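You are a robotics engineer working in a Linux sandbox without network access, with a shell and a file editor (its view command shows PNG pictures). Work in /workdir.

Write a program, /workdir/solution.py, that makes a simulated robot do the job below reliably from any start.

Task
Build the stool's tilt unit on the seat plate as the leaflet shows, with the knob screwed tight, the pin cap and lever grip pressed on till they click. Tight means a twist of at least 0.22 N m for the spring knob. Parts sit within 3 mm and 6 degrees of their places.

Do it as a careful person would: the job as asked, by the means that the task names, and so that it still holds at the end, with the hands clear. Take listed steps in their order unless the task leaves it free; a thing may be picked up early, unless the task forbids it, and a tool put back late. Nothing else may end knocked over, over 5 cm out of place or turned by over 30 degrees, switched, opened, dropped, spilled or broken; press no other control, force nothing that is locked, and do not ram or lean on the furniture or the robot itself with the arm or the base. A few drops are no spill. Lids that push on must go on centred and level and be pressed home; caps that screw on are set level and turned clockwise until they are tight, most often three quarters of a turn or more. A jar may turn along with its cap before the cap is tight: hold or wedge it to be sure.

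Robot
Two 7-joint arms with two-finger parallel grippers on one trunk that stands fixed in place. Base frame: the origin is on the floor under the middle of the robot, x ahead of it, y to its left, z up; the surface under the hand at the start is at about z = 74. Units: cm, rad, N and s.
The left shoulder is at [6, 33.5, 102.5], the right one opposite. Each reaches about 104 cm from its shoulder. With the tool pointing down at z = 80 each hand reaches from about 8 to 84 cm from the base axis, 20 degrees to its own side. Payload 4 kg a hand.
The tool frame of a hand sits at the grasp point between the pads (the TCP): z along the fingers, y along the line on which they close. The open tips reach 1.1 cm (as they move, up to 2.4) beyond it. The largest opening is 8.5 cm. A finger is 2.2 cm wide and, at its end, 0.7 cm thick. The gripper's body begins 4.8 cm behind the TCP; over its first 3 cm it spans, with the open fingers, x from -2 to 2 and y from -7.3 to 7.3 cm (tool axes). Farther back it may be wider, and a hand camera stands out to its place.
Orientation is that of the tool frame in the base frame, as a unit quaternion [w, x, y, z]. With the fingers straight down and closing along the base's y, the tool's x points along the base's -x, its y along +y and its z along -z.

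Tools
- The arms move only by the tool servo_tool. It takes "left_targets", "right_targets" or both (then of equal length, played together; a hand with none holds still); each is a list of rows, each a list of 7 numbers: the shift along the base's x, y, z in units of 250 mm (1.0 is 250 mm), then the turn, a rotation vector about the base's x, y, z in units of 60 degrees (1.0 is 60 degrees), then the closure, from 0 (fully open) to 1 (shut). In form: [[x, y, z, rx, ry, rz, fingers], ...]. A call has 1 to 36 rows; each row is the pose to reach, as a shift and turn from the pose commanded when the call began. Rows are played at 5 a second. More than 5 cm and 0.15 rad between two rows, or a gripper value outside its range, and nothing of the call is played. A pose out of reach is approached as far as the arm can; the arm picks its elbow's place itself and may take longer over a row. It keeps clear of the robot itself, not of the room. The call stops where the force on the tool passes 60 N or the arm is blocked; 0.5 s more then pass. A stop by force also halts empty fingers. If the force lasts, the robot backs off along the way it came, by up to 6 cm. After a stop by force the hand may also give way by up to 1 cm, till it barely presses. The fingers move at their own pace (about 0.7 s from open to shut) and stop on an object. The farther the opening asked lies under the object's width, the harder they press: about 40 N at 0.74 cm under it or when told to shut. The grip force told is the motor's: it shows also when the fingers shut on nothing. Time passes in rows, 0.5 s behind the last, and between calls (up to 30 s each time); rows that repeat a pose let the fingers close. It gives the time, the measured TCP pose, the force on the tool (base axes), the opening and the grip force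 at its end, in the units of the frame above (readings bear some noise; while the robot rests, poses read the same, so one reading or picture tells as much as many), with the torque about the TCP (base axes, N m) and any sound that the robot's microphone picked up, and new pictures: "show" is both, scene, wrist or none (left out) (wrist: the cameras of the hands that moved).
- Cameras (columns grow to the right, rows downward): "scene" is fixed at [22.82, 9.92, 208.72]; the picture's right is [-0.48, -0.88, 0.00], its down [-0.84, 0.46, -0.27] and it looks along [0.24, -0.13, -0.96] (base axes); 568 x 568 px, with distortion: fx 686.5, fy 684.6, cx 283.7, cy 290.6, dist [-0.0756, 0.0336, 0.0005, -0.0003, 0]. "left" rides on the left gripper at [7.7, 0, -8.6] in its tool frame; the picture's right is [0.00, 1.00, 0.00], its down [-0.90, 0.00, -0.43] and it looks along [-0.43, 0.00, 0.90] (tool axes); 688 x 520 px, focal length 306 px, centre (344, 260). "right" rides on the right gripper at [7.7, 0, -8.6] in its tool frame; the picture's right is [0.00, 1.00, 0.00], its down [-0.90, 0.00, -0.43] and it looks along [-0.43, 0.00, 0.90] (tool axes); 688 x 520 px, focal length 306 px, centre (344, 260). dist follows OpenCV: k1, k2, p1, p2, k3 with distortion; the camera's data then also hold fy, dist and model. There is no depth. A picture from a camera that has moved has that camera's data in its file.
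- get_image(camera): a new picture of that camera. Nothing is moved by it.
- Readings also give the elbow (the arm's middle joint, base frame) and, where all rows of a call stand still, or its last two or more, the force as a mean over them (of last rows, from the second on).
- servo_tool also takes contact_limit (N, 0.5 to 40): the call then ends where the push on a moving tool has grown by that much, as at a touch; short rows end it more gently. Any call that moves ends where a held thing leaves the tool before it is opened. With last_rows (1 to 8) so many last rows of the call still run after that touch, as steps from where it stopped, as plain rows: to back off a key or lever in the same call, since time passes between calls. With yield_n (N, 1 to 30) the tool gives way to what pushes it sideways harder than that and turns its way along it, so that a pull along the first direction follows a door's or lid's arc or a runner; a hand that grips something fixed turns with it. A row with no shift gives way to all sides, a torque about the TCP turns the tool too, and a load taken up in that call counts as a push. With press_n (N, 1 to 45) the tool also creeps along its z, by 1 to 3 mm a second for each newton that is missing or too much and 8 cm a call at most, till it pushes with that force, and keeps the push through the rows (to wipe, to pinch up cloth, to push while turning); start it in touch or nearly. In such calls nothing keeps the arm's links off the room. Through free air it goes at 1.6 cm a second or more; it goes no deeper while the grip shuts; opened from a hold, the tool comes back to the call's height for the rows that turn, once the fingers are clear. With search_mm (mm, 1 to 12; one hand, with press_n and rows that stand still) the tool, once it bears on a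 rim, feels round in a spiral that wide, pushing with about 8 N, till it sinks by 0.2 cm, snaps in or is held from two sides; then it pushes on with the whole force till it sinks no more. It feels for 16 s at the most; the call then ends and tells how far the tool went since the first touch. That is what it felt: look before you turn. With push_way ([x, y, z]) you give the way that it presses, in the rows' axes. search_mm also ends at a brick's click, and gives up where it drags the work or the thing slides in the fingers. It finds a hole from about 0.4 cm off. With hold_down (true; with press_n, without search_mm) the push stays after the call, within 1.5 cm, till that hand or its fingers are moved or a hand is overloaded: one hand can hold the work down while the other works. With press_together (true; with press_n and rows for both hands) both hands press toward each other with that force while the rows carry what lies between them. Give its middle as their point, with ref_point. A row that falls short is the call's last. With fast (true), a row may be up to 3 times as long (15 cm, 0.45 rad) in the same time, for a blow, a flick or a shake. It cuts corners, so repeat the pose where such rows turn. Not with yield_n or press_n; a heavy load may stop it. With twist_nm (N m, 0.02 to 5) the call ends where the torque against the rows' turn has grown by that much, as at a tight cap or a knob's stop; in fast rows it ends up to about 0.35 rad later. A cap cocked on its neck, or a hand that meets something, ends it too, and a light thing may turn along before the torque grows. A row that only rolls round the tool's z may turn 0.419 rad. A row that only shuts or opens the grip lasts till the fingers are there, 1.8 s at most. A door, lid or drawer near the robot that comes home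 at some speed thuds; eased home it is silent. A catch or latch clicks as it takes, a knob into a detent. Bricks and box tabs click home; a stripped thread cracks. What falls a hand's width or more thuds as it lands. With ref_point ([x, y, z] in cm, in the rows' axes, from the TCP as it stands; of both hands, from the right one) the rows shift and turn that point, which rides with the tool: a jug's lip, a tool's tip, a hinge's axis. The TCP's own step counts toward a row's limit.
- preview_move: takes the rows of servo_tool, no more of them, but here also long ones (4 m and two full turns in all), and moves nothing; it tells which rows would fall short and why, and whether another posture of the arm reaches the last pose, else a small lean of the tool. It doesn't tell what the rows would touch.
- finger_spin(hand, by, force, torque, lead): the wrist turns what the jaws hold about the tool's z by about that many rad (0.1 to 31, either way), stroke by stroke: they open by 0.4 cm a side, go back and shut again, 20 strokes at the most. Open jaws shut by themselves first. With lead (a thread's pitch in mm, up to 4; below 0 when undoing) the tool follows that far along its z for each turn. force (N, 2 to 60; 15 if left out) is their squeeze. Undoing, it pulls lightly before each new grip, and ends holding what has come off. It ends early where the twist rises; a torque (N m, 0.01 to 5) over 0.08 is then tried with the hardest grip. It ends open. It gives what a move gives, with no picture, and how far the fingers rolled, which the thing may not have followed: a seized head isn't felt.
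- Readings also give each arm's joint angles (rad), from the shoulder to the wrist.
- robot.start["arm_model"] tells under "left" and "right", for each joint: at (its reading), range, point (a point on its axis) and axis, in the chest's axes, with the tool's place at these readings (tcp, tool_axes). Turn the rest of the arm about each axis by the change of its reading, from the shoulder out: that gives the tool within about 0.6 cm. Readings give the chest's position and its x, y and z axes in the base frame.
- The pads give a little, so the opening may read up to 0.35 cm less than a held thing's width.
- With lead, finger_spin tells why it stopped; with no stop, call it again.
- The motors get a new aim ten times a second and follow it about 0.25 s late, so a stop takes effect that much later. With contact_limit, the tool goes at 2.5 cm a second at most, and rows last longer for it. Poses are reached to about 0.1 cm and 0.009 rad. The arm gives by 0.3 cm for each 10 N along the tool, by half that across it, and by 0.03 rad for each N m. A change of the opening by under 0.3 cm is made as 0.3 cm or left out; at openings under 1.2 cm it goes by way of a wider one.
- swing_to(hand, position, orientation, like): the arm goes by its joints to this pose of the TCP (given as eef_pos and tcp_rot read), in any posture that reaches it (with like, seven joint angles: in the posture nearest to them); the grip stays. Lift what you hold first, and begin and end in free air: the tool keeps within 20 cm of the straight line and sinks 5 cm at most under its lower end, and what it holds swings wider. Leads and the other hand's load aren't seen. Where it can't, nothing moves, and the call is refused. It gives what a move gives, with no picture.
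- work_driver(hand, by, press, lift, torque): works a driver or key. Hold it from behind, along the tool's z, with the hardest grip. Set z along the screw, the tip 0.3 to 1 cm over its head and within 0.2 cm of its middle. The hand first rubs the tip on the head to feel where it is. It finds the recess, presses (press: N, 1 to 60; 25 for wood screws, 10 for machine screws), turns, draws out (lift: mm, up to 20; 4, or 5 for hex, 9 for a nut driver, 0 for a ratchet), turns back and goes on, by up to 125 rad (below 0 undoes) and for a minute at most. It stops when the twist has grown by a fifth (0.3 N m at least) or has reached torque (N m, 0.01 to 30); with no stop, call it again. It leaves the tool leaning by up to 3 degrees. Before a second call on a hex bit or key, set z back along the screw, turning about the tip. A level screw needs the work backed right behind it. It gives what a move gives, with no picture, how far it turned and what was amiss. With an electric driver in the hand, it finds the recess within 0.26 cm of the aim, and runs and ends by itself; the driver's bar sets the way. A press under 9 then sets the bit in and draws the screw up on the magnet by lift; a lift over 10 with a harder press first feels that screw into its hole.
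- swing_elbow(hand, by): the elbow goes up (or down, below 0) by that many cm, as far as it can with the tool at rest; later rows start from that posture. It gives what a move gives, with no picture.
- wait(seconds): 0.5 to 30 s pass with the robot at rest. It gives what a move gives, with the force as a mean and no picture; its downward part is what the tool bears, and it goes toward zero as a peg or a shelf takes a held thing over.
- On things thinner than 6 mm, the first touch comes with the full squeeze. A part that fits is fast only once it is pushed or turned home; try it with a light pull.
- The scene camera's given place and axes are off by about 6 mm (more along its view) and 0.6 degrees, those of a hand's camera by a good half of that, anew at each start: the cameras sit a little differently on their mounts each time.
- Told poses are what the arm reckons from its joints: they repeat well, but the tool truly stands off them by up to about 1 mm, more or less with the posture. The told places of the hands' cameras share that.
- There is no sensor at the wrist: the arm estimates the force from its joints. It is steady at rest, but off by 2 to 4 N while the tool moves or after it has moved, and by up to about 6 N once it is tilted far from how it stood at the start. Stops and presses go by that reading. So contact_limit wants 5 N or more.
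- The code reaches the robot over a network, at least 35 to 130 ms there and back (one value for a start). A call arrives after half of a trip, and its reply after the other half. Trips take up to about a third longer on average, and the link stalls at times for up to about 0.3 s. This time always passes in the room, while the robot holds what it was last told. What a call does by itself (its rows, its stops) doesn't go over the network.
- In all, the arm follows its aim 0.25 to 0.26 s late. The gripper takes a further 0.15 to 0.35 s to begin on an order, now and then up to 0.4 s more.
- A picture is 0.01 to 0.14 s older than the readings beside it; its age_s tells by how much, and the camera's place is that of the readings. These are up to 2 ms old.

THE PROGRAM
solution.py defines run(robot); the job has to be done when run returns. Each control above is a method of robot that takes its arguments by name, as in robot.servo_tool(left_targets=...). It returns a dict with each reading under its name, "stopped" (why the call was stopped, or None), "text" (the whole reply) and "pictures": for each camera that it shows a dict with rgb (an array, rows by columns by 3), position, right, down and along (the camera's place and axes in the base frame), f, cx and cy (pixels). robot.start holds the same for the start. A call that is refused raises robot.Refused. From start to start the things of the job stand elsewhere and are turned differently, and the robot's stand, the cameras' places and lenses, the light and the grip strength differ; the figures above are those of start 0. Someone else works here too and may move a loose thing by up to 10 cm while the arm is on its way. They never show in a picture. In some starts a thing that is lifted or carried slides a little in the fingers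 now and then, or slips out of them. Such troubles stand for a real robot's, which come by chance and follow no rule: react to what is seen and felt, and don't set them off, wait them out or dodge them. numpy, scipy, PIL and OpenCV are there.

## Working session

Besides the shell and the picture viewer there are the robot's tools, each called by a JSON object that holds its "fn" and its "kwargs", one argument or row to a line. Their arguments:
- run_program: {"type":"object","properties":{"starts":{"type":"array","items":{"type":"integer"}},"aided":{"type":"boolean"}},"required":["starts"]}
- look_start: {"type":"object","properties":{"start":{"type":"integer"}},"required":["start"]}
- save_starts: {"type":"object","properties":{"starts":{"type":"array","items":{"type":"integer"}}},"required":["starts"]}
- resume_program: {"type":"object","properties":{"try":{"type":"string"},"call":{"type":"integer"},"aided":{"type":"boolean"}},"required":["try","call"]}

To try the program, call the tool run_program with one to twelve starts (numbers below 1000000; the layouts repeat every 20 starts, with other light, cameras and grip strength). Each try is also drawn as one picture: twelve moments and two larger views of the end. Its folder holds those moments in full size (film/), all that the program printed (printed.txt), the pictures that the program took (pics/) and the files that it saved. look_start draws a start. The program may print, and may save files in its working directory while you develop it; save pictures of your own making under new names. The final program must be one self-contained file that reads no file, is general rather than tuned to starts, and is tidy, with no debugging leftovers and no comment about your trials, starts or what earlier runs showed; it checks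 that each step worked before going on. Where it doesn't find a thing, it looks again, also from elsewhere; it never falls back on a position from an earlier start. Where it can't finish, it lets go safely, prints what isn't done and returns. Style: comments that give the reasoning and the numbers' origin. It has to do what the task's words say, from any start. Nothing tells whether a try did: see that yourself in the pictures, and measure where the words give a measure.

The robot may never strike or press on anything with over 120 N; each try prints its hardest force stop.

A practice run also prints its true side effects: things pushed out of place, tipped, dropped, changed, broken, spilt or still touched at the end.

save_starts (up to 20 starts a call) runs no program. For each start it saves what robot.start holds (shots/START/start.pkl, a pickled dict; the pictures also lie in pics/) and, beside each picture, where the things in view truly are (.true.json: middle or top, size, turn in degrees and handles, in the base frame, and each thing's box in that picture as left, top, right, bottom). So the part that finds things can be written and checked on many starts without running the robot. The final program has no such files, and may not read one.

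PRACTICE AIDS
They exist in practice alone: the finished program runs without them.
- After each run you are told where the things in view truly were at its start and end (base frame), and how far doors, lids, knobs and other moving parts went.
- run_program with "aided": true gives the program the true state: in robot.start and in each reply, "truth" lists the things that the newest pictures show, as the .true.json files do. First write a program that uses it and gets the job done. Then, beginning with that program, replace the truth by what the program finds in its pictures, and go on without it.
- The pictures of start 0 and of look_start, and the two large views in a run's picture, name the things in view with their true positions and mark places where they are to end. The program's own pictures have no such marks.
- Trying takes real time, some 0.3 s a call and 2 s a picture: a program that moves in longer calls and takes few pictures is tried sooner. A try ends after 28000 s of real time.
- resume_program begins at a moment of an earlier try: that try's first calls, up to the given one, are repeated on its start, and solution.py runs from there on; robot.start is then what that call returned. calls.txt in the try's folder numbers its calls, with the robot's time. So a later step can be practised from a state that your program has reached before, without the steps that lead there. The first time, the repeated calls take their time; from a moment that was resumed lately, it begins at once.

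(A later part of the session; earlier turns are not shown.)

```bash
cd /workdir; cat src/a_shapes.py src/b_arm.py
```

```text
"""Builds the stool's tilt unit on the seat plate, in the leaflet's order.

Every part is found by fitting its outline to the hand cameras' pictures. Just before a part goes
in, one picture shows both it and the plate, so that the errors of arm and camera mount cancel;
the last millimetre is left to touch. Lengths are in cm, poses are 4 x 4 matrices in the base frame.
"""
import itertools

import cv2
import numpy as np
from scipy.spatial import ConvexHull, cKDTree
from scipy.spatial.transform import Rotation

inv, norm, rad = np.linalg.inv, np.linalg.norm, np.radians
EX, EY, UP = np.eye(3)
HANDS = ("left", "right")
SIDE = {"left": 1, "right": -1}
OTHER = {"left": "right", "right": "left"}


class Trouble(Exception):
    """A step did not work out; the text says what was seen or felt."""


# ---------------------------------------------------------------- geometry

def unit(v):
    v = np.asarray(v, float)
    return v / np.maximum(norm(v, axis=-1, keepdims=True), 1e-12)


def turn(vector):
    return Rotation.from_rotvec(vector).as_matrix()


def rotvec(R):
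    return Rotation.from_matrix(R).as_rotvec()


def pose(p=(0, 0, 0), R=np.eye(3)):
    T = np.eye(4)
    T[:3, :3], T[:3, 3] = R, p
    return T


def twist(x):
    return pose(x[:3], turn(x[3:]))


def apply(T, X):
    return np.asarray(X) @ T[:3, :3].T + T[:3, 3]


def shifted(T, by):
    return pose(T[:3, 3] + by, T[:3, :3])


def angle(a, b):
    return np.degrees(np.arccos(np.clip(unit(a) @ unit(b), -1, 1)))


def swing(a, b):
    """The smallest rotation that takes direction a to direction b."""
    axis = np.cross(a, b)
    if norm(axis) < 1e-9:
        axis = np.cross(a, EX if abs(a[0]) < 0.9 else EY)
    return turn(unit(axis) * rad(angle(a, b)))


def lattice(*ranges):
    return np.stack(np.meshgrid(*ranges, indexing="ij"), -1).reshape(-1, len(ranges))


def step(x, low, high):
    """Rises from 0 at low to 1 at high."""
    return np.clip((x - low) / (high - low), 0, 1)


class Piece:
    """A solid or a hole round its own z: a profile of (radius, z), drawn out by `half` to a box."""

    def __init__(self, radius, z0, z1, bevel=(0, 0), at=(0, 0, 0), R=np.eye(3), half=(0, 0),
                 hole=False, foot=True):
        low = [(radius - bevel[0], z0)] if bevel[0] else []
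        high = [(radius - bevel[1], z1)] if bevel[1] else []
        self.profile = np.array(low + [(radius, z0 + bevel[0]), (radius, z1 - bevel[1])] + high)
        self.T, self.back = pose(at, R), inv(pose(at, R))
        self.half, self.hole = np.array(half, float), hole
        self.foot = foot  # whether the lowest rim shows as an edge of its own
        self.box = np.array([[*(-self.half - radius), z0], [*(self.half + radius), z1]])

    def contains(self, X):
        """Solids count as 0.2 mm thinner, so that no edge is hidden by its own face."""
        Y, skin = apply(self.back, X), -0.02 if self.hole else 0.02
        r = norm(np.maximum(abs(Y[..., :2]) - self.half, 0), axis=-1)
        limit = np.interp(Y[..., 2], self.profile[:, 1], self.profile[:, 0]) - skin
        return (Y[..., 2] > self.box[0, 2] + skin) & (Y[..., 2] < self.box[1, 2] - skin) & (r <= limit)

    def faces(self):
        """Points on the outside of a box."""
        pitch = max(0.6, self.half.max() / 18)
        X = lattice(*[np.linspace(a, b, int((b - a) / pitch) + 2) for a, b in self.box.T])
        return apply(self.T, X[((X == self.box[0]) | (X == self.box[1])).any(1) & self.half.any()])

    def edges(self):
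        """Rows of point, tangent, the normals of the faces on both sides, length, and sharpness."""
        radius, pitch = self.profile[:, 0].max(), 0.15
        n = 8 if radius < 0.1 else 24 if radius < 0.7 else 40
        phi = (np.arange(n) + 0.5) * 2 * np.pi / n
        ray = lambda a: np.c_[np.cos(a), np.sin(a)]
        corner = np.sign(ray(phi)) * self.half
        outward, centre, straight = [ray(phi)], [corner], [np.zeros(n)]
        for k, sign in itertools.product((0, 1), (1, -1)):
            count = int(np.ceil(2 * self.half[k] / pitch))
            d = np.zeros((count, 2))
            d[:, 1 - k] = sign
            c = d * self.half
            c[:, k] = ((np.arange(count) + 0.5) * 2 / max(count, 1) - 1) * self.half[k]
            outward.append(d), centre.append(c), straight.append(np.full(count, pitch))
        d, c, straight = map(np.concatenate, (outward, centre, straight))
        slope = np.diff(self.profile, axis=0)
        faces = np.vstack([[0, -1], unit(slope[:, ::-1] * [1, -1]) * (-1 if self.hole else 1), [0, 1]])
        spin = lambda d, face: np.c_[d * face[0], np.full(len(d), face[1])]
        rows = []
        for i, (r, z) in list(enumerate(self.profile))[0 if self.foot else 1:]:
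            one = np.ones(len(d))
            rows.append(np.c_[c + d * r, z * one, -d[:, 1], d[:, 0], 0 * one, spin(d, faces[i]),
                              spin(d, faces[i + 1]), np.where(straight, straight, 2 * np.pi * r / n),
                              (1 - faces[i] @ faces[i + 1]) * one])
        for i in range(0 if self.hole else len(slope)):
            count, one = int(round(slope[i, 1] / pitch)), np.ones(n)
            for k in range(count):
                r, z = self.profile[i] + slope[i] * (k + 0.5) / count
                rows.append(np.c_[corner + ray(phi) * r, z * one, spin(ray(phi), unit(slope[i])),
                                  spin(ray(phi - np.pi / n), faces[i + 1]),
                                  spin(ray(phi + np.pi / n), faces[i + 1]), pitch * one, 0 * one])
        E = np.vstack(rows)
        E[:, :12] = (E[:, :12].reshape(-1, 3) @ self.T[:3, :3].T).reshape(-1, 12)
        E[:, :3] += self.T[:3, 3]
        return E


class Shape:
    """Solids with holes in them, as edges for the cameras and as a cloud of points for the hands."""

    def __init__(self, *pieces):
        self.solids = [p for p in pieces if not p.hole]
        self.holes = [p for p in pieces if p.hole]
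        self.E = np.vstack([p.edges() for p in pieces])
        self.radius, self.sketches = norm(self.E[:, :3], axis=1).max(), {}
        X = np.vstack([self.E[:, :3]] + [p.faces() for p in self.solids])
        self.cloud = X[np.unique((X / 0.25).round(), axis=0, return_index=True)[1]]

    def blocks(self, X, ways):
        """Which of the rays from the points X along `ways` run through the shape."""
        hit = np.zeros(len(X), bool)
        for solid in self.solids:
            d = ways @ solid.T[:3, :3]
            t = (solid.box[:, None] - apply(solid.back, X)) / np.where(abs(d) < 1e-9, 1e-9, d)
            near, far = np.maximum(t.min(0).max(1), 0.08), t.max(0).min(1)
            i = np.flatnonzero((near < far) & ~hit)
            if len(i):
                t = np.linspace(near[i], far[i], 26 if self.holes else 8, axis=1)[:, 1:-1, None]
                P = X[i, None] + ways[i, None] * t
                inside = solid.contains(P)
                for hole in self.holes:
                    inside &= ~hole.contains(P)
                hit[i] = inside.any(1)
        return hit

    def outline(self, eye):
        """The edges seen from eye, and for each whether it is a contour (else it is a crease)."""
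        sight = eye - self.E[:, :3]
        a, b = (np.einsum("ij,ij->i", sight, self.E[:, k:k + 3]) > 0 for k in (6, 9))
        i = np.flatnonzero((a != b) | (a & b & (self.E[:, 13] > 0.25)))
        i = i[~self.blocks(self.E[i, :3], unit(sight[i]))]
        return self.E[i], (a != b)[i]

    def sketch(self, eye):
        """A coarse outline, kept for like views: 48 points with tangents, their shares, and points inside."""
        key = tuple((unit(eye) * 8).round())
        if key not in self.sketches:
            way = unit(key)
            E, contour = self.outline(25 * way)
            share = np.cumsum(E[:, 12] * norm(np.cross(E[:, 3:6], way), axis=1) * np.where(contour, 1, 0.5))
            E = E[np.searchsorted(share, (np.arange(48) + 0.5) / 48 * share[-1])]
            side = unit(np.cross(way, [0.3, 0.5, 0.8]))
            X = (E[:, None, :3] + 0.25 * np.array([side, -side, np.cross(way, side), np.cross(side, way)])).reshape(-1, 3)
            X = X[self.blocks(X - 20 * way, np.tile(way, (len(X), 1)))]
            self.sketches[key] = E[:, :6], np.full(48, 1 / 48), X[::len(X) // 24 + 1] if len(X) else np.zeros((1, 3))
        return self.sketches[key]


class Body:
    """A shape at a pose. `slack` says how well the pose is known: cm and rad along and about `axes`."""

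    def __init__(self, shape, T, slack=(0.001,) * 6, axes=np.eye(3)):
        self.shape, self.T, self.slack, self.axes = shape, T.copy(), np.array(slack, float), axes
        self.riders = []  # the bodies that move along with it

    def move_to(self, T):
        for body in self.riders:
            body.T = T @ inv(self.T) @ body.T
        self.T = T.copy()

    def hides(self, X, eye):
        return self.shape.blocks(apply(inv(self.T), X), unit(eye - X) @ self.T[:3, :3])

    def fills(self, X):
        return np.any([solid.contains(apply(inv(self.T), X)) for solid in self.shape.solids], axis=0)

    def cloud(self):
        return apply(self.T, self.shape.cloud)


# ---------------------------------------------------------------- the kit
# All sizes were measured on the parts with the calibrated hand cameras, to about 0.02 cm. The plate's
# frame lies under its middle, on the board: x points to the leaflet and y to the left.

ALONG_Y = turn([-np.pi / 2, 0, 0])  # lays a part's own z along y
SHEET, STUD_X, STUD_TOP, PEG_X, PEG_Y, PEG_TOP = 0.3, -6.5, 10.8, 6.6, 1.48, 1.12
PIVOT_Z, LUG_Y, LUG_TOP = 2.8, 3.03, 4.67
POCKET_X, LEVER_X = 4.3, 7.3  # from the housing's middle
BOARD = np.array([[-19, -31], [41, 31]])  # its corners; it is 0.9 thick
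BOARD_THICK = 0.9

PLATE = Shape(
    Piece(1.6, 0, SHEET, half=(8.4, 6.39), foot=False),
    Piece(0.39, SHEET, STUD_TOP, (0, 0.19), (STUD_X, 0, 0), foot=False),
    *[Piece(0.35, 0, SHEET, at=(8.01 * i, 6.2 * j, 0), hole=True, foot=False) for i in (1, -1) for j in (1, -1)],
    *[piece for j in (1, -1) for piece in (
        Piece(0.39, SHEET, PEG_TOP, (0, 0.12), (PEG_X, PEG_Y * j, 0), foot=False),
        Piece(0.03, SHEET, 4.3, at=(0, 2.85 * j, 0), half=(1.78, 0.15), foot=False),
        Piece(0.03, 4.3, LUG_TOP, at=(0, 2.99 * j, 0), half=(1.78, 0.01), foot=False),
        Piece(0.535, -0.18, 0.18, at=(0, 2.85 * j, PIVOT_Z + 0.03), R=ALONG_Y, hole=True))])

LEAFLET = Shape(Piece(0.1, -0.6, 30.2, at=(20.3, 0, 0.4), R=turn([0, rad(30), 0]), half=(0.2, 21.3)))

# Each part's frame lies in its middle. Its z points up in the finished unit, or left for those that lie.
SHAPES = {
    "stop": Shape(Piece(0.99, -0.5, 0.5, (0.08, 0.08)), Piece(0.48, -0.5, 0.5, hole=True)),
    "housing": Shape(Piece(0.52, -1.5, 1.5, half=(7.98, 2.08)),
                     Piece(0.44, -1.5, 1.5, at=(-6, 0, 0), hole=True),
                     Piece(1.73, -0.9, 1.5, at=(POCKET_X, 0, 0), hole=True, foot=False),
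                     Piece(0.53, -2.6, 2.6, at=(0.5, 0, 0), R=ALONG_Y, hole=True),
                     Piece(0.44, -1.7, 2.6, at=(LEVER_X, 0, 0), R=ALONG_Y.T, hole=True, foot=False)),
    "pin": Shape(Piece(0.495, -4.3, 3.1, (0.19, 0)), Piece(0.89, 3.1, 4.3, (0.05, 0.05))),
    "cap": Shape(Piece(0.89, -0.8, 0.8, (0.28, 0)), Piece(0.53, -0.4, 0.8, hole=True, foot=False)),
    "sleeve": Shape(Piece(1.7, -2, 2, (0.15, 0.15)), Piece(1.4, -2, 2, hole=True)),
    "seat": Shape(Piece(1.89, -0.7, 0.1, (0.05, 0.05)), Piece(0.99, 0.1, 0.7, (0, 0.06), foot=False),
                  Piece(0.44, -0.7, 0.7, hole=True)),
    "spring": Shape(Piece(1.52, -2, 1.8, (0.3, 0.1)), Piece(1.1, -2, 1.8, hole=True, foot=False)),
    "disc": Shape(Piece(1.79, -0.15, 0.15), Piece(0.46, -0.15, 0.15, hole=True)),
    "knob": Shape(Piece(2.18, -1.3, 0.65, (0.05, 0.1)), Piece(1.98, 0.65, 1.3, (0, 0.35), foot=False),
                  Piece(0.45, -0.6, 1.3, R=turn([np.pi, 0, 0]), hole=True, foot=False)),
    "rod": Shape(Piece(0.29, -7, 7, (0.06, 0.06)), Piece(0.63, 2.42, 2.8)),  # of its 0.39, the rest mirrors the wood
    "grip": Shape(Piece(0.88, -2.1, 2.1, (0.29, 0.06)), Piece(0.5, 0, 2.1, hole=True, foot=False)),
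}


class Part(Body):
    def __init__(self, kind, T, slack=(0.001,) * 6):
        super().__init__(SHAPES[kind], T, slack)
        self.kind = kind


# ---------------------------------------------------------------- arms and hands
# Link lengths follow from robot.start["arm_model"]; the small offsets between the axes are left out,
# since the model serves only to choose poses and postures.

SHOULDER, UPPER_ARM, FOREARM, WRIST = np.array([6, 33.5, 102.5]), 42.1, 31.45, 30.95
POINTING_DOWN = np.diag([-1.0, 1, -1])
OPEN = 8.5
CAMERA = pose([7.68, 0, -8.56], turn([0, -rad(25.5), 0]) @ turn([0, 0, np.pi / 2]))  # in the tool frame


def aimed(yaw, lean_x=0, lean_y=0):
    """A tool that points down, is turned by yaw and leans its tips toward +x and +y (degrees)."""
    return turn(rad([lean_y, -lean_x, 0])) @ turn([0, 0, rad(yaw)]) @ POINTING_DOWN


def mirrored(hand, T):
    M = np.diag([1, SIDE[hand], 1, 1])
    return M @ T @ M


def tool_at(hand, q):
    R, p = np.eye(3), SHOULDER
    for roll, bend, length in ((-q[0], q[1], UPPER_ARM), (q[2], q[3], FOREARM), (q[4], q[5], WRIST)):
        R = R @ turn(roll * UP) @ turn(bend * EY)
        p = p + length * R[:, 2]
    return mirrored(hand, pose(p, R @ turn((q[6] + np.pi) * UP)))


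def posture(hand, T):
    """The best elbow-up joint angles for a tool pose, and their strain: under 1 is easy, over 6 too hard."""
    T = mirrored(hand, T)
    z = T[:3, 2]
    wrist = T[:3, 3] - WRIST * z - SHOULDER
    reach = norm(wrist)
    if not 30 < reach < UPPER_ARM + FOREARM - 0.1:
        return None, np.inf
    w = wrist / reach
    out = unit(np.cross(UP, w))
    swivel = rad(np.arange(0, 61, 10))[:, None]
    c = (UPPER_ARM ** 2 + reach ** 2 - FOREARM ** 2) / (2 * UPPER_ARM * reach)
    upper = c * w + np.sqrt(1 - c * c) * (np.cos(swivel) * np.cross(w, out) + np.sin(swivel) * out)
    fore = (wrist - UPPER_ARM * upper) / FOREARM
    a2, a4, a6 = unit(np.cross(UP, upper)), unit(np.cross(upper, fore)), unit(np.cross(fore, z))
    about = lambda axis, a, b: np.arctan2((np.cross(a, b) * axis).sum(-1), (a * b).sum(-1))
    q = np.c_[-np.arctan2(upper[:, 1], upper[:, 0]), np.arccos(upper[:, 2]), about(upper, a2, a4),
              about(a4, upper, fore), about(fore, a4, a6), about(a6, fore, z), about(z, a6, -T[:3, 1])]
    # Joints 4, 6 and 7 end at 2.53, 2.04 and 3.05; a straight elbow or wrist is singular.
    excess = np.c_[(abs(q[:, 6]) - 2.6) / 0.17, (0.65 - q[:, 5]) / 0.15, (q[:, 5] - 1.7) / 0.12,
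                   (0.7 - q[:, 3]) / 0.2, (q[:, 3] - 2.1) / 0.15, (abs(q[:, 4]) - 1.5) / 0.4]
    strain = (np.maximum(excess, 0) ** 2).sum(1) + (swivel[:, 0] - 0.4) ** 2
    return q[strain.argmin()], strain.min()


def within_reach(hand, T, reach=70.5):
    """The pose, leant about the TCP till the wrist is near enough to the shoulder for a bent elbow."""
    for _ in range(40):
        wrist = T[:3, 3] - WRIST * T[:3, 2] - SHOULDER * [1, SIDE[hand], 1]
        if norm(wrist) > reach:
            T = pose(T[:3, 3], turn(rad(1.5) * unit(np.cross(T[:3, 2], wrist))) @ T[:3, :3])
    return T


def between(A, B, pace):
    """Poses from A (left out) straight to B, at most `pace` cm and 0.11 rad apart."""
    shift, spin = B[:3, 3] - A[:3, 3], rotvec(B[:3, :3] @ A[:3, :3].T)
    n = int(max(norm(shift) / pace, norm(spin) / 0.11)) + 1
    return [pose(A[:3, 3] + shift * k / n, turn(spin * k / n) @ A[:3, :3]) for k in range(1, n + 1)]


def fingertip(width):
    """How far the tips reach beyond the TCP: they swing on 5.7 cm links, from 1.1 to 2.4."""
    return 1.1 + np.sqrt(5.7 ** 2 - (width / 2 - 0.6) ** 2) - np.sqrt(5.7 ** 2 - (OPEN / 2 - 0.6) ** 2)


class Gripper:
    """The hand at one opening, as convex blocks in the tool frame, measured with the other hand's camera."""
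    known = {}

    def __init__(self, width):
        t, y = fingertip(width), width / 2
        slab = lambda x0, x1, outline: np.array([(x, a, b) for x in (x0, x1) for a, b in outline])
        box = lambda x0, x1, y, z0, z1: slab(x0, x1, [(-y, z0), (-y, z1), (y, z0), (y, z1)])
        finger = [slab(-1.1, 1.1, [(y, t), (y + 0.75, t), (y + 1.35, t - 0.75), (y + 1.35, t - 3.8), (y, t - 3.8)]),
                  slab(-1.9, 1.9, [(y + 0.3, t - 4), (y + 1.5, t - 4), (2.1, -8.5), (0.7, -8.5)]),
                  slab(-1.5, 1.5, [(y + 1, t - 4), (y + 3.3, t - 4.7), (7.1, -7.2), (6.8, -8.4), (3, -9)])]
        pairs = [block * [1, side, 1] for block in finger for side in (1, -1)]
        self.blocks = pairs + [slab(-1.5, 1.5, [(-4.2, -8.4), (-1.4, -4.8), (1.4, -4.8), (4.2, -8.4)]),  # palm
                               box(-5.7, -3, 1.8, -12.3, -8.4), box(3, 10, 1.8, -13, -8.3),  # plug, camera
                               box(-3.9, 3.9, 3.9, -35, -10), box(3, 8.3, 4.8, -16.5, -13)]  # wrist
        self.planes = [np.unique(ConvexHull(b).equations.round(6), axis=0) for b in self.blocks]
        self.margins = [0.2] * 2 + [0.55] * 9  # to keep from other things; 0.1 less straight ahead
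        self.corners = np.vstack(self.blocks)
        self.lift = np.repeat(self.margins, [len(b) for b in self.blocks]) - 0.1

    @classmethod
    def at(cls, width):
        width = round(float(width), 1)
        if width not in cls.known:
            cls.known[width] = cls(width)
        return cls.known[width]

    def hides(self, X, eye, margin):
        """Which points (tool frame) lie behind the fingers or the palm, grown by margin, as seen from eye."""
        hidden = np.zeros(len(X), bool)
        for planes in self.planes[:7]:
            a, b = (P @ planes[:, :3].T + planes[:, 3] - margin for P in (eye, X))
            t = a / np.where(abs(a - b) < 1e-9, 1e-9, a - b)
            hidden |= np.where(b < a, t, 0).max(1).clip(0) < np.where(b < a, 1, t).min(1).clip(None, 1)
        return hidden

    def touches(self, X, margin):
        X = X[((X > self.corners.min(0) - margin) & (X < self.corners.max(0) + margin)).all(1)]
        return any(((X @ planes[:, :3].T + planes[:, 3]).max(1) < margin).any() for planes in self.planes)

    def room(self, X):
        """How far the hand can go on along its z till one of the points (tool frame) is within its margin."""
        room, X = 9.0, X[(abs(X[:, 0] - 2.2) < 8.7) & (abs(X[:, 1]) < 8.5) & (X[:, 2] < 7)]
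        for block, planes, margin in zip(self.blocks, self.planes, self.margins):
            P = X[((X[:, :2] > block[:, :2].min(0) - margin) & (X[:, :2] < block[:, :2].max(0) + margin)).all(1)]
            if len(P):
                slope = np.where(abs(planes[:, 2]) < 1e-6, 1e-6, planes[:, 2])
                t = (P @ planes[:, :3].T + planes[:, 3] - margin + 0.1 * slope ** 2) / slope
                enter, leave = t[:, slope > 0].max(1), t[:, slope < 0].min(1)
                room = enter[enter < leave].min(initial=room)
        return room


class Arm:
    """One arm's moves. It remembers the pose last commanded, since the rows count from there."""

    def __init__(self, robot, hand):
        self.robot, self.hand = robot, hand
        self.read(robot.start)
        self.aim, self.asked = self.T, self.width
        self.mount = np.zeros(6)  # how the camera truly sits, as a twist from where it is told to sit
        self.parked = self.steadying = False
        self.held = self.in_hand = None  # the part in the fingers, and its pose in the tool frame

    def read(self, reply):
        w, x, y, z = reply[self.hand + "_tcp_rot"]
        self.T = pose(reply[self.hand + "_eef_pos"], Rotation.from_quat([x, y, z, w]).as_matrix())
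        self.q = np.array(reply[self.hand + "_joint angles"])
        self.width = reply[self.hand + "_gripper_width"]
        self.force = np.array(reply[self.hand + "_wrist_force"])
        self.reply = reply
        return reply

    def rows(self, poses):
        closure = float(np.clip(1 - self.asked / OPEN, 0, 1))
        return [[*((T[:3, 3] - self.aim[:3, 3]) / 25).tolist(),
                 *(rotvec(T[:3, :3] @ self.aim[:3, :3].T) / rad(60)).tolist(), closure] for T in poses]

    def play(self, poses, **options):
        """Runs through the poses; returns why it was stopped, or None."""
        for first in range(0, len(poses), 18):  # 18 rows turn by less than half a turn
            part = poses[first:first + 18]
            self.read(self.robot.servo_tool(**{self.hand + "_targets": self.rows(part)}, **options))
            astray = norm(self.T[:3, 3] - part[-1][:3, 3]) > 0.6
            self.aim = self.T if self.reply["stopped"] or astray or "press_n" in options else part[-1]
            if self.reply["stopped"]:
                break
        return self.reply["stopped"]

    def line(self, T, pace=3.0, rest=0, **options):
        """Straight to T, at `pace` cm a row, then `rest` rows at a stand."""
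        return self.play(between(self.aim, T, pace) + [T] * rest, **options)

    def nudge(self, by, pace=3.0, **options):
        return self.line(shifted(self.aim, by), pace, **options)

    def grip(self, width):
        self.asked = width
        self.play([self.aim] * 3)

    def swing_to(self, T):
        q, _ = posture(self.hand, T)
        x, y, z, w = Rotation.from_matrix(T[:3, :3]).as_quat().tolist()
        self.read(self.robot.swing_to(hand=self.hand, position=T[:3, 3].tolist(), orientation=[w, x, y, z],
                                      like=q.tolist()))
        self.aim = self.T if self.reply["stopped"] else T
```

```bash
cd /workdir; cat src/c_view.py src/d_find.py
```

```text
# ---------------------------------------------------------------- pictures

class View:
    """One picture of a hand camera, with the camera's pose and the hand that hides some of it."""

    def __init__(self, picture, hand, width, mount):
        self.rgb, self.hand, self.gripper = picture["rgb"], hand, Gripper.at(width)
        self.f = np.array([picture["f"], picture.get("fy", picture["f"])])
        self.centre = np.array([picture["cx"], picture["cy"]]) - 0.5
        if "dist" in picture:
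            K = np.array([[self.f[0], 0, self.centre[0]], [0, self.f[1], self.centre[1]], [0, 0, 1]])
            self.rgb = cv2.undistort(self.rgb, K, np.array(picture["dist"], float))
        self.smooth = cv2.GaussianBlur(self.rgb.astype("f4"), (0, 0), 0.7)
        u, _, vt = np.linalg.svd(np.array([picture[k] for k in ("right", "down", "along")]).T)
        self.told = pose(picture["position"], u @ vt)
        self.told_tool = self.told @ inv(CAMERA)
        self.mount, self.error = mount, np.zeros(6)  # the camera's own offset, and the arm's at this pose
        self.paint, self.free = (None,), None  # maps worked out from the picture, kept for reuse
        self.place()

    def place(self):
        self.T = self.told @ twist(self.error) @ twist(self.mount)
        self.tool = self.told @ twist(self.error) @ inv(CAMERA)
        self.back, self.eye = inv(self.T), self.T[:3, 3]

    def pixel(self, X):
        Y = apply(self.back, X)
        return Y[..., :2] / np.maximum(Y[..., 2:], 1) * self.f + self.centre

    def inside(self, uv):
        return ((uv > 2) & (uv < np.array(self.rgb.shape[1::-1]) - 3)).all(-1)

    def sees(self, X, others=(), margin=0.15):
        to_tool = inv(self.tool)
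        seen = self.inside(self.pixel(X)) & ~self.gripper.hides(apply(to_tool, X), apply(to_tool, self.eye), margin)
        for body in others:
            seen[seen] = ~body.hides(X[seen], self.eye)
        return seen

    def match(self, body, reach, others=()):
        """Looks for each visible edge of the body within `reach` pixels to both sides of where it should be."""
        E, contour = body.shape.outline(apply(inv(body.T), self.eye))
        X = apply(body.T, E[:, :3])
        seen = self.sees(X, [b for b in others if b is not body])
        if seen.sum() < 6:
            return None
        E, contour, X = E[seen], contour[seen], X[seen]
        uv = self.pixel(X)
        tangent = (self.pixel(X + 0.01 * E[:, 3:6] @ body.T[:3, :3].T) - uv) / 0.01
        length, tangent = norm(tangent, axis=1) * E[:, 12], unit(tangent)
        normal = tangent[:, ::-1] * [-1, 1]
        offsets = np.arange(-reach - 1.5, reach + 1.6, 0.5)
        across = uv[:, None] + offsets[:, None] * normal[:, None]
        colour = sum(cv2.remap(self.smooth, (across + k * tangent[:, None]).astype("f4"), None, cv2.INTER_LINEAR,
                               borderMode=cv2.BORDER_REPLICATE) for k in (-1, 0, 1)) / 3
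        slope = norm(colour[:, 2:] - colour[:, :-2], axis=2)
        before, here, after, offsets = slope[:, :-2], slope[:, 1:-1], slope[:, 2:], offsets[2:-2]
        merit = ((here >= before) & (here > after)) * np.sqrt(here) * np.exp(-(offsets / reach) ** 2)
        best = np.arange(len(X)), merit.argmax(1)
        found = merit[best] > 0
        miss = offsets[best[1]] + 0.25 * (after - before)[best] / np.maximum((2 * here - before - after)[best], 1e-6)
        clear = found * here[best] ** 2 / (here[best] ** 2 + 6 ** 2)  # grain gives about 3 levels a pixel
        Y = apply(self.back, X)
        gain = normal * self.f / Y[:, 2:]
        pull = np.c_[gain, -(gain * Y[:, :2]).sum(1) / Y[:, 2]]  # pixels for each cm along the camera's axes
        return dict(X=X, Y=Y, uv=uv, contour=contour, pull=pull, miss=miss * found, clear=clear,
                    share=np.minimum(length, 3) / 3 * np.where(contour, 1, 0.4 * np.sqrt(E[:, 13])))


ARM_SLACK = np.array([0.06] * 3 + [0.002] * 3)  # the told poses are off by up to 1 mm
MOUNT_SLACK = np.array([0.35, 0.35, 0.6] + [0.007] * 3)  # as told for the hand cameras; more along their view


def with_riders(bodies):
    return [b for body in bodies for b in (body, *body.riders)]


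def adjust(views, bodies, reaches=(4, 3, 2, 1.5, 1.5), others=(), cameras=None, mounts=False):
    """Moves the bodies, within their slack, till their edges lie on those in the pictures.

    With `cameras` (a slack) each picture's pose may give too, and with `mounts` each camera's seat.
    It is a robust Gauss-Newton fit; an edge counts as found to 0.5 pixels.
    """
    starts, others = [b.T.copy() for b in bodies], list(dict.fromkeys([*with_riders(bodies), *others]))
    first_view, first_mount = len(bodies), len(bodies) + len(views)
    slot = lambda k: np.arange(6 * k, 6 * k + 6)
    for reach in reaches:
        H, g = np.zeros((6 * first_mount + 12,) * 2), np.zeros(6 * first_mount + 12)

        def prior(k, slack, offset, axes=np.eye(3)):
            A = np.kron(np.eye(2), axes) / slack
            H[np.ix_(slot(k), slot(k))] += A @ A.T
            g[slot(k)] -= A @ A.T @ offset

        for k, (body, start) in enumerate(zip(bodies, starts)):
            prior(k, body.slack, np.r_[body.T[:3, 3] - start[:3, 3], rotvec(body.T[:3, :3] @ start[:3, :3].T)], body.axes)
        for k, view in enumerate(views):
            prior(first_view + k, *((1e-5, np.zeros(6)) if cameras is None else (cameras, view.error)))
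        seats = {view.hand: view.mount for view in views}
        for k, hand in enumerate(HANDS):
            prior(first_mount + k, *((MOUNT_SLACK, seats[hand]) if mounts and hand in seats else (1e-5, np.zeros(6))))
        for (i, body), (k, view) in itertools.product(enumerate(bodies), enumerate(views)):
            for m in filter(None, (view.match(b, reach, others) for b in with_riders([body]))):
                pull = m["pull"] @ view.T[:3, :3].T
                camera = -np.c_[m["pull"], np.cross(m["Y"], m["pull"])]
                J = np.c_[pull, np.cross(m["X"] - body.T[:3, 3], pull), camera, camera]
                weight = m["share"] * m["clear"] / (1 + (m["miss"] / (0.4 * reach)) ** 2) / 0.5 ** 2
                at = np.r_[slot(i), slot(first_view + k), slot(first_mount + HANDS.index(view.hand))]
                H[np.ix_(at, at)] += J.T @ (J * weight[:, None])
                g[at] += J.T @ (weight * m["miss"])
        x = np.linalg.solve(H, g).reshape(-1, 6)
        for body, dx in zip(bodies, x):
            body.move_to(pose(body.T[:3, 3] + dx[:3], turn(dx[3:]) @ body.T[:3, :3]))
        for hand in seats if mounts else ():
            seats[hand] += x[first_mount + HANDS.index(hand)]
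        for view, dx in zip(views, x[first_view:]):
            view.error += dx
            view.place()


def agreement(views, body, others=()):
    """The share of the body's visible edges that the pictures show within a pixel, and how much edge that is."""
    found = list(filter(None, (view.match(b, 2, others) for view in views for b in with_riders([body]))))
    total = sum(m["share"].sum() for m in found)
    good = sum((m["share"] * m["clear"] * np.exp(-(m["miss"] / 1.1) ** 2)).sum() for m in found)
    return good / max(total, 1e-6), total


def find_plate(views, height):
    """The plate's rough pose: where the top view is grey just inside its outline and wooden just outside."""
    cell = 0.4
    grid = np.stack(np.meshgrid(np.arange(35, 105, cell), np.arange(-50, 50, cell), height, indexing="ij"), -1)[:, :, 0]
    total, count = np.zeros(grid.shape[:2], "f4"), np.zeros(grid.shape[:2], "f4")
    for view in views:
        seen = view.sees(grid.reshape(-1, 3), margin=0.6).reshape(total.shape)
        colour = np.log(cv2.remap(view.smooth, view.pixel(grid).astype("f4"), None, cv2.INTER_LINEAR) + 8)
        blue = colour[..., 2] - colour[..., 0]
        total += seen * step(blue - np.median(blue[seen]) if seen.any() else blue, -0.2, 0.5)
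        count += seen
    grey = np.where(count > 0, total / np.maximum(count, 1), 0.4).astype("f4")
    x, y = np.mgrid[-36:37, -36:37] * cell
    best = (-np.inf, None)
    for yaw in rad(np.arange(-30, 31, 2)):
        u, v = x * np.cos(yaw) + y * np.sin(yaw), y * np.cos(yaw) - x * np.sin(yaw)
        sides = []
        for out, along in ((u - 10, v), (-u - 10, v), (v - 8, u), (-v - 8, u)):
            kernel = np.where((abs(out) < 1.5) & (abs(along) < 6.5), -np.sign(out), 0)
            sides.append(cv2.filter2D(grey, -1, (kernel / abs(kernel).sum()).astype("f4")))
        score = np.min(sides, 0) + np.mean(sides, 0)
        if score.max() > best[0]:
            best = score.max(), pose(grid.reshape(-1, 3)[score.argmax()] - SHEET * UP, turn(yaw * UP))
    return best[1]


# ---------------------------------------------------------------- finding the parts

def plane(plate, x, y, z, cell):
    """A level grid of points; the ranges and the height count from the plate's first place."""
    return apply(plate.home, np.stack(np.meshgrid(np.arange(*x, cell), np.arange(*y, cell), z, indexing="ij"), -1)[:, :, 0])


def sample(image, uv):
    return cv2.remap(image, uv.astype("f4"), None, cv2.INTER_LINEAR)


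def paint_map(view, plate, paint):
    """From 0 to 1, where a paint shows. Colours are taken against the board's wood in the same
    picture, which removes the light and the camera's cast; the limits lie between the paints."""
    if view.paint[0] != paint:
        colour = np.log(view.smooth + 6)
        X = plane(plate, (-18, 21), (-30, 31), 0, 1.0).reshape(-1, 3)
        X = X[view.sees(X, margin=0.5) & (abs(X - plate.T[:3, 3])[:, :2] > [11, 9]).any(1)]
        pixels = sample(colour, view.pixel(X)[None])[0] if len(X) > 20 else colour[::8, ::8].reshape(-1, 3)
        pixels = pixels[np.argsort(pixels[:, 2] - pixels[:, 0])]
        r, light, b = np.moveaxis(colour - np.median(pixels[len(pixels) // 10:len(pixels) // 2], 0), 2, 0)
        red, blue = r - light, b - light
        plain = step(red, 0.25, 0.1) * step(blue, -0.2, -0.05) * step(blue, 0.6, 0.45)
        grey = plain * step(blue, 0.05, 0.17)
        view.paint = paint, {
            "red": step(red, 0.3, 0.55) * step(blue, -0.2, -0.05), "blue": step(blue, 0.42, 0.58),
            "yellow": step(blue, -0.12, -0.3) * step(red, 0.32, 0.2),
            "black": plain * step(light, -0.4, -0.7) * np.maximum(grey, step(light, -0.9, -1.3)),
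            "cloth": step(red, 0.15, 0.3) * step(blue, 0.05, -0.05), "pale": grey * step(light, -0.7, -0.3),
            "mirror": np.maximum(grey, plain * step(light, -0.2, -0.55))}[paint].astype("f4"), {}
    return view.paint[1]


PAINT = dict(stop="red", cap="blue", spring="yellow", pin="yellow", housing="black", knob="black", grip="black",
             seat="pale", disc="pale", rod="pale", sleeve="mirror")
EITHER_WAY_UP = ("stop", "sleeve", "spring", "disc")


def clues(view, plate, kind, at):
    """Four maps at about 10 pixels a cm near `at`: the edges (as cos and sin of twice their angle), the
    part's paint, and what fingers and leaflet leave free. Also the scale against the picture."""
    level = int(np.clip(round(2 * np.log2(view.f[0] / max(apply(view.back, at)[2], 5) / 10)), 0, 3))
    painted, known = paint_map(view, plate, PAINT[kind]), view.paint[2]
    if view.free is None:
        v, u = np.mgrid[2:view.rgb.shape[0]:4, 2:view.rgb.shape[1]:4]
        rays = np.dstack([(np.dstack([u, v]) - view.centre) / view.f, np.ones(u.shape)]).reshape(-1, 3)
        free = view.sees(apply(view.T, rays * 20), margin=0.25)
        free &= ~Body(LEAFLET, plate.home).hides(apply(view.T, rays * 90), view.eye)
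        view.free = free.reshape(u.shape).astype("f4")
    if level not in known:
        scale = 2 ** (-level / 2)
        small = cv2.resize(view.smooth, None, fx=scale, fy=scale, interpolation=cv2.INTER_AREA)
        fit = lambda image: cv2.resize(image, small.shape[1::-1], interpolation=cv2.INTER_AREA)
        dx, dy = (cv2.Sobel(small, -1, *order, scale=1 / 8) for order in ((1, 0), (0, 1)))
        edges = np.dstack([(dx * dx - dy * dy).sum(2), 2 * (dx * dy).sum(2)])
        edges = cv2.GaussianBlur(edges / ((dx * dx + dy * dy).sum(2, keepdims=True) + 9 ** 2), (0, 0), 0.9)
        maps = np.dstack([edges, fit(painted), np.ones(small.shape[:2], "f4")])
        known[level] = np.pad(maps * fit(view.free)[..., None], ((1, 1), (1, 1), (0, 0))), scale
    return known[level]


def template_scores(views, plate, kind, T, shifts):
    """How well the part at T, moved by each of the shifts, fits the pictures' edges and paint."""
    shape, centre = SHAPES[kind], T[:3, 3]
    edge, paint, weight, count = np.zeros((4, len(shifts)))
    for view in views:
        maps, scale = clues(view, plate, kind, centre)
        points, share, inner = shape.sketch(apply(inv(T), view.eye))
        X = apply(T, np.vstack([points[:, :3], points[:, :3] + 0.01 * points[:, 3:], inner]))
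        uv, n = (view.pixel(X) + 0.5) * scale + 0.5, len(points)
        tx, ty = unit(uv[n:2 * n] - uv[:n]).T
        moved = (view.pixel(centre + shifts) - view.pixel(centre)) * scale
        got = sample(maps, np.vstack([uv[:n], uv[2 * n:]]).astype("f4") + moved[:, None].astype("f4"))
        edge += got[:, :n, 0] @ (share * (ty * ty - tx * tx)) - got[:, :n, 1] @ (share * 2 * tx * ty)
        weight += got[:, :n, 3] @ share
        paint += got[:, n:, 2].mean(1)
        count += got[:, n:, 3].mean(1)
    return edge / (weight + 0.15) * (0.15 + paint / (count + 0.1))


def attitudes(kind):
    """The ways in which a part may lie, so finely spaced that its rim moves by about 0.7 cm between them."""
    radius = SHAPES[kind].radius
    yaws = lambda tilt: np.linspace(0, 2 * np.pi, int(max(1, 2 * np.pi * max(radius, 1.7) * tilt / 0.7)), endpoint=False)
    if kind == "housing":
        return [turn(yaw * UP) @ turn(roll * EX) for yaw in yaws(1) for roll in rad([0, 90, 180, 270])]
    tilts = [90] if radius > 4 else np.arange(0, 91 if kind in EITHER_WAY_UP else 181, 22.5)
    return [turn(yaw * UP) @ turn(tilt * EY) for tilt in rad(tilts) for yaw in yaws(np.sin(tilt))]


def best_views(views, X, count):
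    """The nearest of the pictures that show most of these points."""
    merit = [view.sees(X).mean() / norm(view.eye - X.mean(0)) for view in views]
    return [views[i] for i in np.argsort(merit)[::-1][:count] if merit[i] > 0]


def quality(views, plate, part, others):
    """From 0 to 1: are the part's edges there, and does it show its paint? Under 0.35 it isn't that part."""
    edges, amount = agreement(views, part, others)
    if part.kind == "rod":  # any long edge looks like the rod, but goes on beyond its ends
        edges -= max(agreement(views, Part("rod", part.T @ pose(z * UP)), others)[0] for z in (-14, 14)) / 2
    painted = []
    for view in views:
        X = apply(part.T, part.shape.sketch(apply(inv(part.T), view.eye))[2])
        X = X[view.sees(X, [b for b in others if b is not part])]
        if len(X):
            painted.extend(sample(paint_map(view, plate, PAINT[part.kind]), view.pixel(X)[None])[0])
    return edges * step(amount, 0, 12) * step(np.mean(painted or 0), 0.1, 0.65)


def ground(plate, X):
    """The height of what lies under these points: the table, the board or the plate's sheet."""
    Y, Z = (apply(inv(T), X)[..., :2] for T in (plate.home, plate.T))
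    on_board, on_plate = ((Y > BOARD[0]) & (Y < BOARD[1])).all(-1), (abs(Z) < [10, 8]).all(-1)
    return plate.T[2, 3] + BOARD_THICK * (on_board - 1.0) + SHEET * on_plate


def oddness(plate, kind, T):
    """A handicap for a slanting part: a small one if its middle hangs over an edge, else a large one."""
    if abs(np.sin(2 * rad(angle(T[:3, 2], UP)))) < 0.15:
        return 0
    under = ground(plate, apply(T, 1.2 * SHAPES[kind].cloud)).max()
    return 0.05 if under > ground(plate, T[:3, 3] + lattice([-0.3, 0.3], [-0.3, 0.3], [0])).min() else 0.15


def fitted(views, plate, kind, T, others, reaches=(5, 4, 3, 2.5, 2, 1.5)):
    """The part fitted from T on. One that stands or lies level stays so (a long one may slope a little),
    and it lies on the ground unless it is clearly higher, on a rest."""
    tilt = 0.25 if oddness(plate, kind, T) else 0.02 if SHAPES[kind].radius > 4 else 0.001
    part = Part(kind, T, (0.4, 0.4, 0.4, tilt, tilt, 0.25))
    adjust(views, [part], reaches[:3], others)
    gap = part.cloud()[:, 2].min() - ground(plate, part.T[:3, 3])
    if tilt < 0.1 and gap < 0.65:
        part.T[2, 3], part.slack[2] = part.T[2, 3] - gap, 0.01
    adjust(views, [part], reaches[1:], others)
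    if tilt > 0.1 and not oddness(plate, kind, part.T):
        z = part.T[:3, 2]
        level = swing(z, z * (UP if abs(z[2]) > 0.5 else 1 - UP)) @ part.T[:3, :3]
        return fitted(views, plate, kind, pose(part.T[:3, 3], level), others, reaches)
    return part


def right_way_round(views, plate, part, others):
    """Of a part and its twins turned end for end, the one that explains the most edge. Where the pictures
    can't tell, it lies as it is supplied: the way round in which it goes into the unit."""
    def merit(twin):
        share, amount = agreement(views, twin, others)
        return (share - 0.3) * amount * (1.15 if twin.T[2, 2] > 0.5 or twin.T[2, 2] > -0.5 and twin.T[1, 2] > 0.9 else 1)
    axes = () if part.kind in EITHER_WAY_UP else np.eye(3) if part.kind == "housing" else [EX]
    twins, shifts = [part], np.outer(np.arange(-1.2, 1.3, 0.15), part.T[:3, 2])
    for T in (part.T @ pose(R=turn(np.pi * axis)) for axis in axes):
        T = shifted(T, shifts[template_scores(views, plate, part.kind, T, shifts).argmax()])
        twins.append(fitted(views, plate, part.kind, T, others))
    return max(twins, key=merit)


def guesses(views, plate, kind, others):
    """Rough poses of a part: for each attitude, where its paint and its rim show in a view from above.

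    That view is the mean of the pictures, laid onto the level of the rim, where they all agree.
    """
    shape, cell, levels, found = SHAPES[kind], 0.4, {}, {}
    grid = plane(plate, (-26, 36), (-48, 38), 0, cell)
    hull = lambda X: cv2.convexHull(((X @ plate.home[:3, :3])[:, 1::-1] / cell).round().astype("i4"))
    unclaimed = np.ones(grid.shape[:2], "f4")
    for body in others:
        if body is not plate:
            cv2.fillConvexPoly(unclaimed, hull(body.cloud() - grid[0, 0]), 0)
    for R in attitudes(kind):
        X, half = shape.cloud @ R.T, int(shape.radius / cell) + 5
        wide = norm(X[:, :2], axis=1) > 0.9 * norm(X[:, :2], axis=1).max()
        level = max(round(2 * ((X[wide, 2].max() if abs(R[2, 2]) > 0.99 else 0) - X[:, 2].min())) / 2, 1.5 * (shape.radius > 4))
        if level not in levels:
            total = 0
            for view in views:
                maps, scale = clues(view, plate, kind, apply(view.T, [0, 0, 30]))
                got = sample(maps, (view.pixel(grid + level * UP) + 0.5) * scale + 0.5)
                total = total + np.dstack([np.hypot(got[..., 0], got[..., 1]), got[..., 2:]])
            levels[level] = [total[..., k] / (total[..., 2] + 0.2) * unclaimed for k in (0, 1)]
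        edge, paint = levels[level]
        inside = cv2.fillConvexPoly(np.zeros((2 * half + 1,) * 2, "f4"), hull(X) + half, 1)
        rim, around = inside - cv2.erode(inside, None), cv2.dilate(inside, None, iterations=3) - inside
        mean = lambda image, mask: cv2.filter2D(image, -1, mask / mask.sum())
        fit = mean(paint, inside) * (0.1 + mean(edge, rim) - mean(edge, around) + 0.3 * (1 - mean(paint, around)))
        peaks = np.flatnonzero((fit == cv2.dilate(fit, np.ones((9, 9)))) & (fit > 0.02))
        for i in peaks[np.argsort(-fit.flat[peaks])[:12 if abs(R[2, 2]) > 0.99 else 4]]:
            T = pose(grid.reshape(-1, 3)[i] - X[:, 2].min() * UP, R)
            found.setdefault(round(R[2, 2], 2), []).append((fit.flat[i] * (1 - 4 * oddness(plate, kind, T)), T))
    return [T for alike in found.values() for _, T in sorted(alike, key=lambda g: -g[0])[:20 if kind == "housing" else 36]]


def find(views, plate, kind, others):
    """The part of this kind that fits the pictures best, and its quality; `others` are known already."""
    # It may lie on the table, on the board's edge, on the board, or up to 1.3 higher on a rest.
    shifts = lattice(np.arange(-0.8, 0.9, 0.2), np.arange(-0.8, 0.9, 0.2), [-0.9, -0.45, 0, 0.5, 1, 1.3])
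    tried, chosen = [], {}
    for T in guesses(views, plate, kind, others):
        spot = tuple((T[:2, 3] / 2).round())
        if spot not in chosen:
            chosen[spot] = best_views(views, T[:3, 3] + lattice(*[[-1, 1]] * 3) * [1.5, 1.5, 0.5], 5)
        scores = template_scores(chosen[spot], plate, kind, T, shifts)
        tried.append((scores.max() * (1 - 2 * oddness(plate, kind, T)), shifted(T, shifts[scores.argmax()]), chosen[spot]))
    fits = []
    for _, T, seen in sorted(tried, key=lambda t: -t[0]):
        if len(fits) == 5:
            break
        core = apply(T, 0.7 * SHAPES[kind].cloud)
        if max(body.fills(core).mean() for body in others) < 0.2 and all(
                norm(T[:3, 3] - F[:3, 3]) > 1.5 or abs(T[:3, 2] @ F[:3, 2]) < 0.95 for _, F, _, _ in fits):
            part = fitted(seen, plate, kind, T, others)
            fits.append((quality(seen, plate, part, others) - oddness(plate, kind, part.T), T, part, seen))
    if not fits:
        return None, 0
    score, _, part, seen = max(fits, key=lambda f: f[0])
    return right_way_round(seen, plate, part, others), score
```

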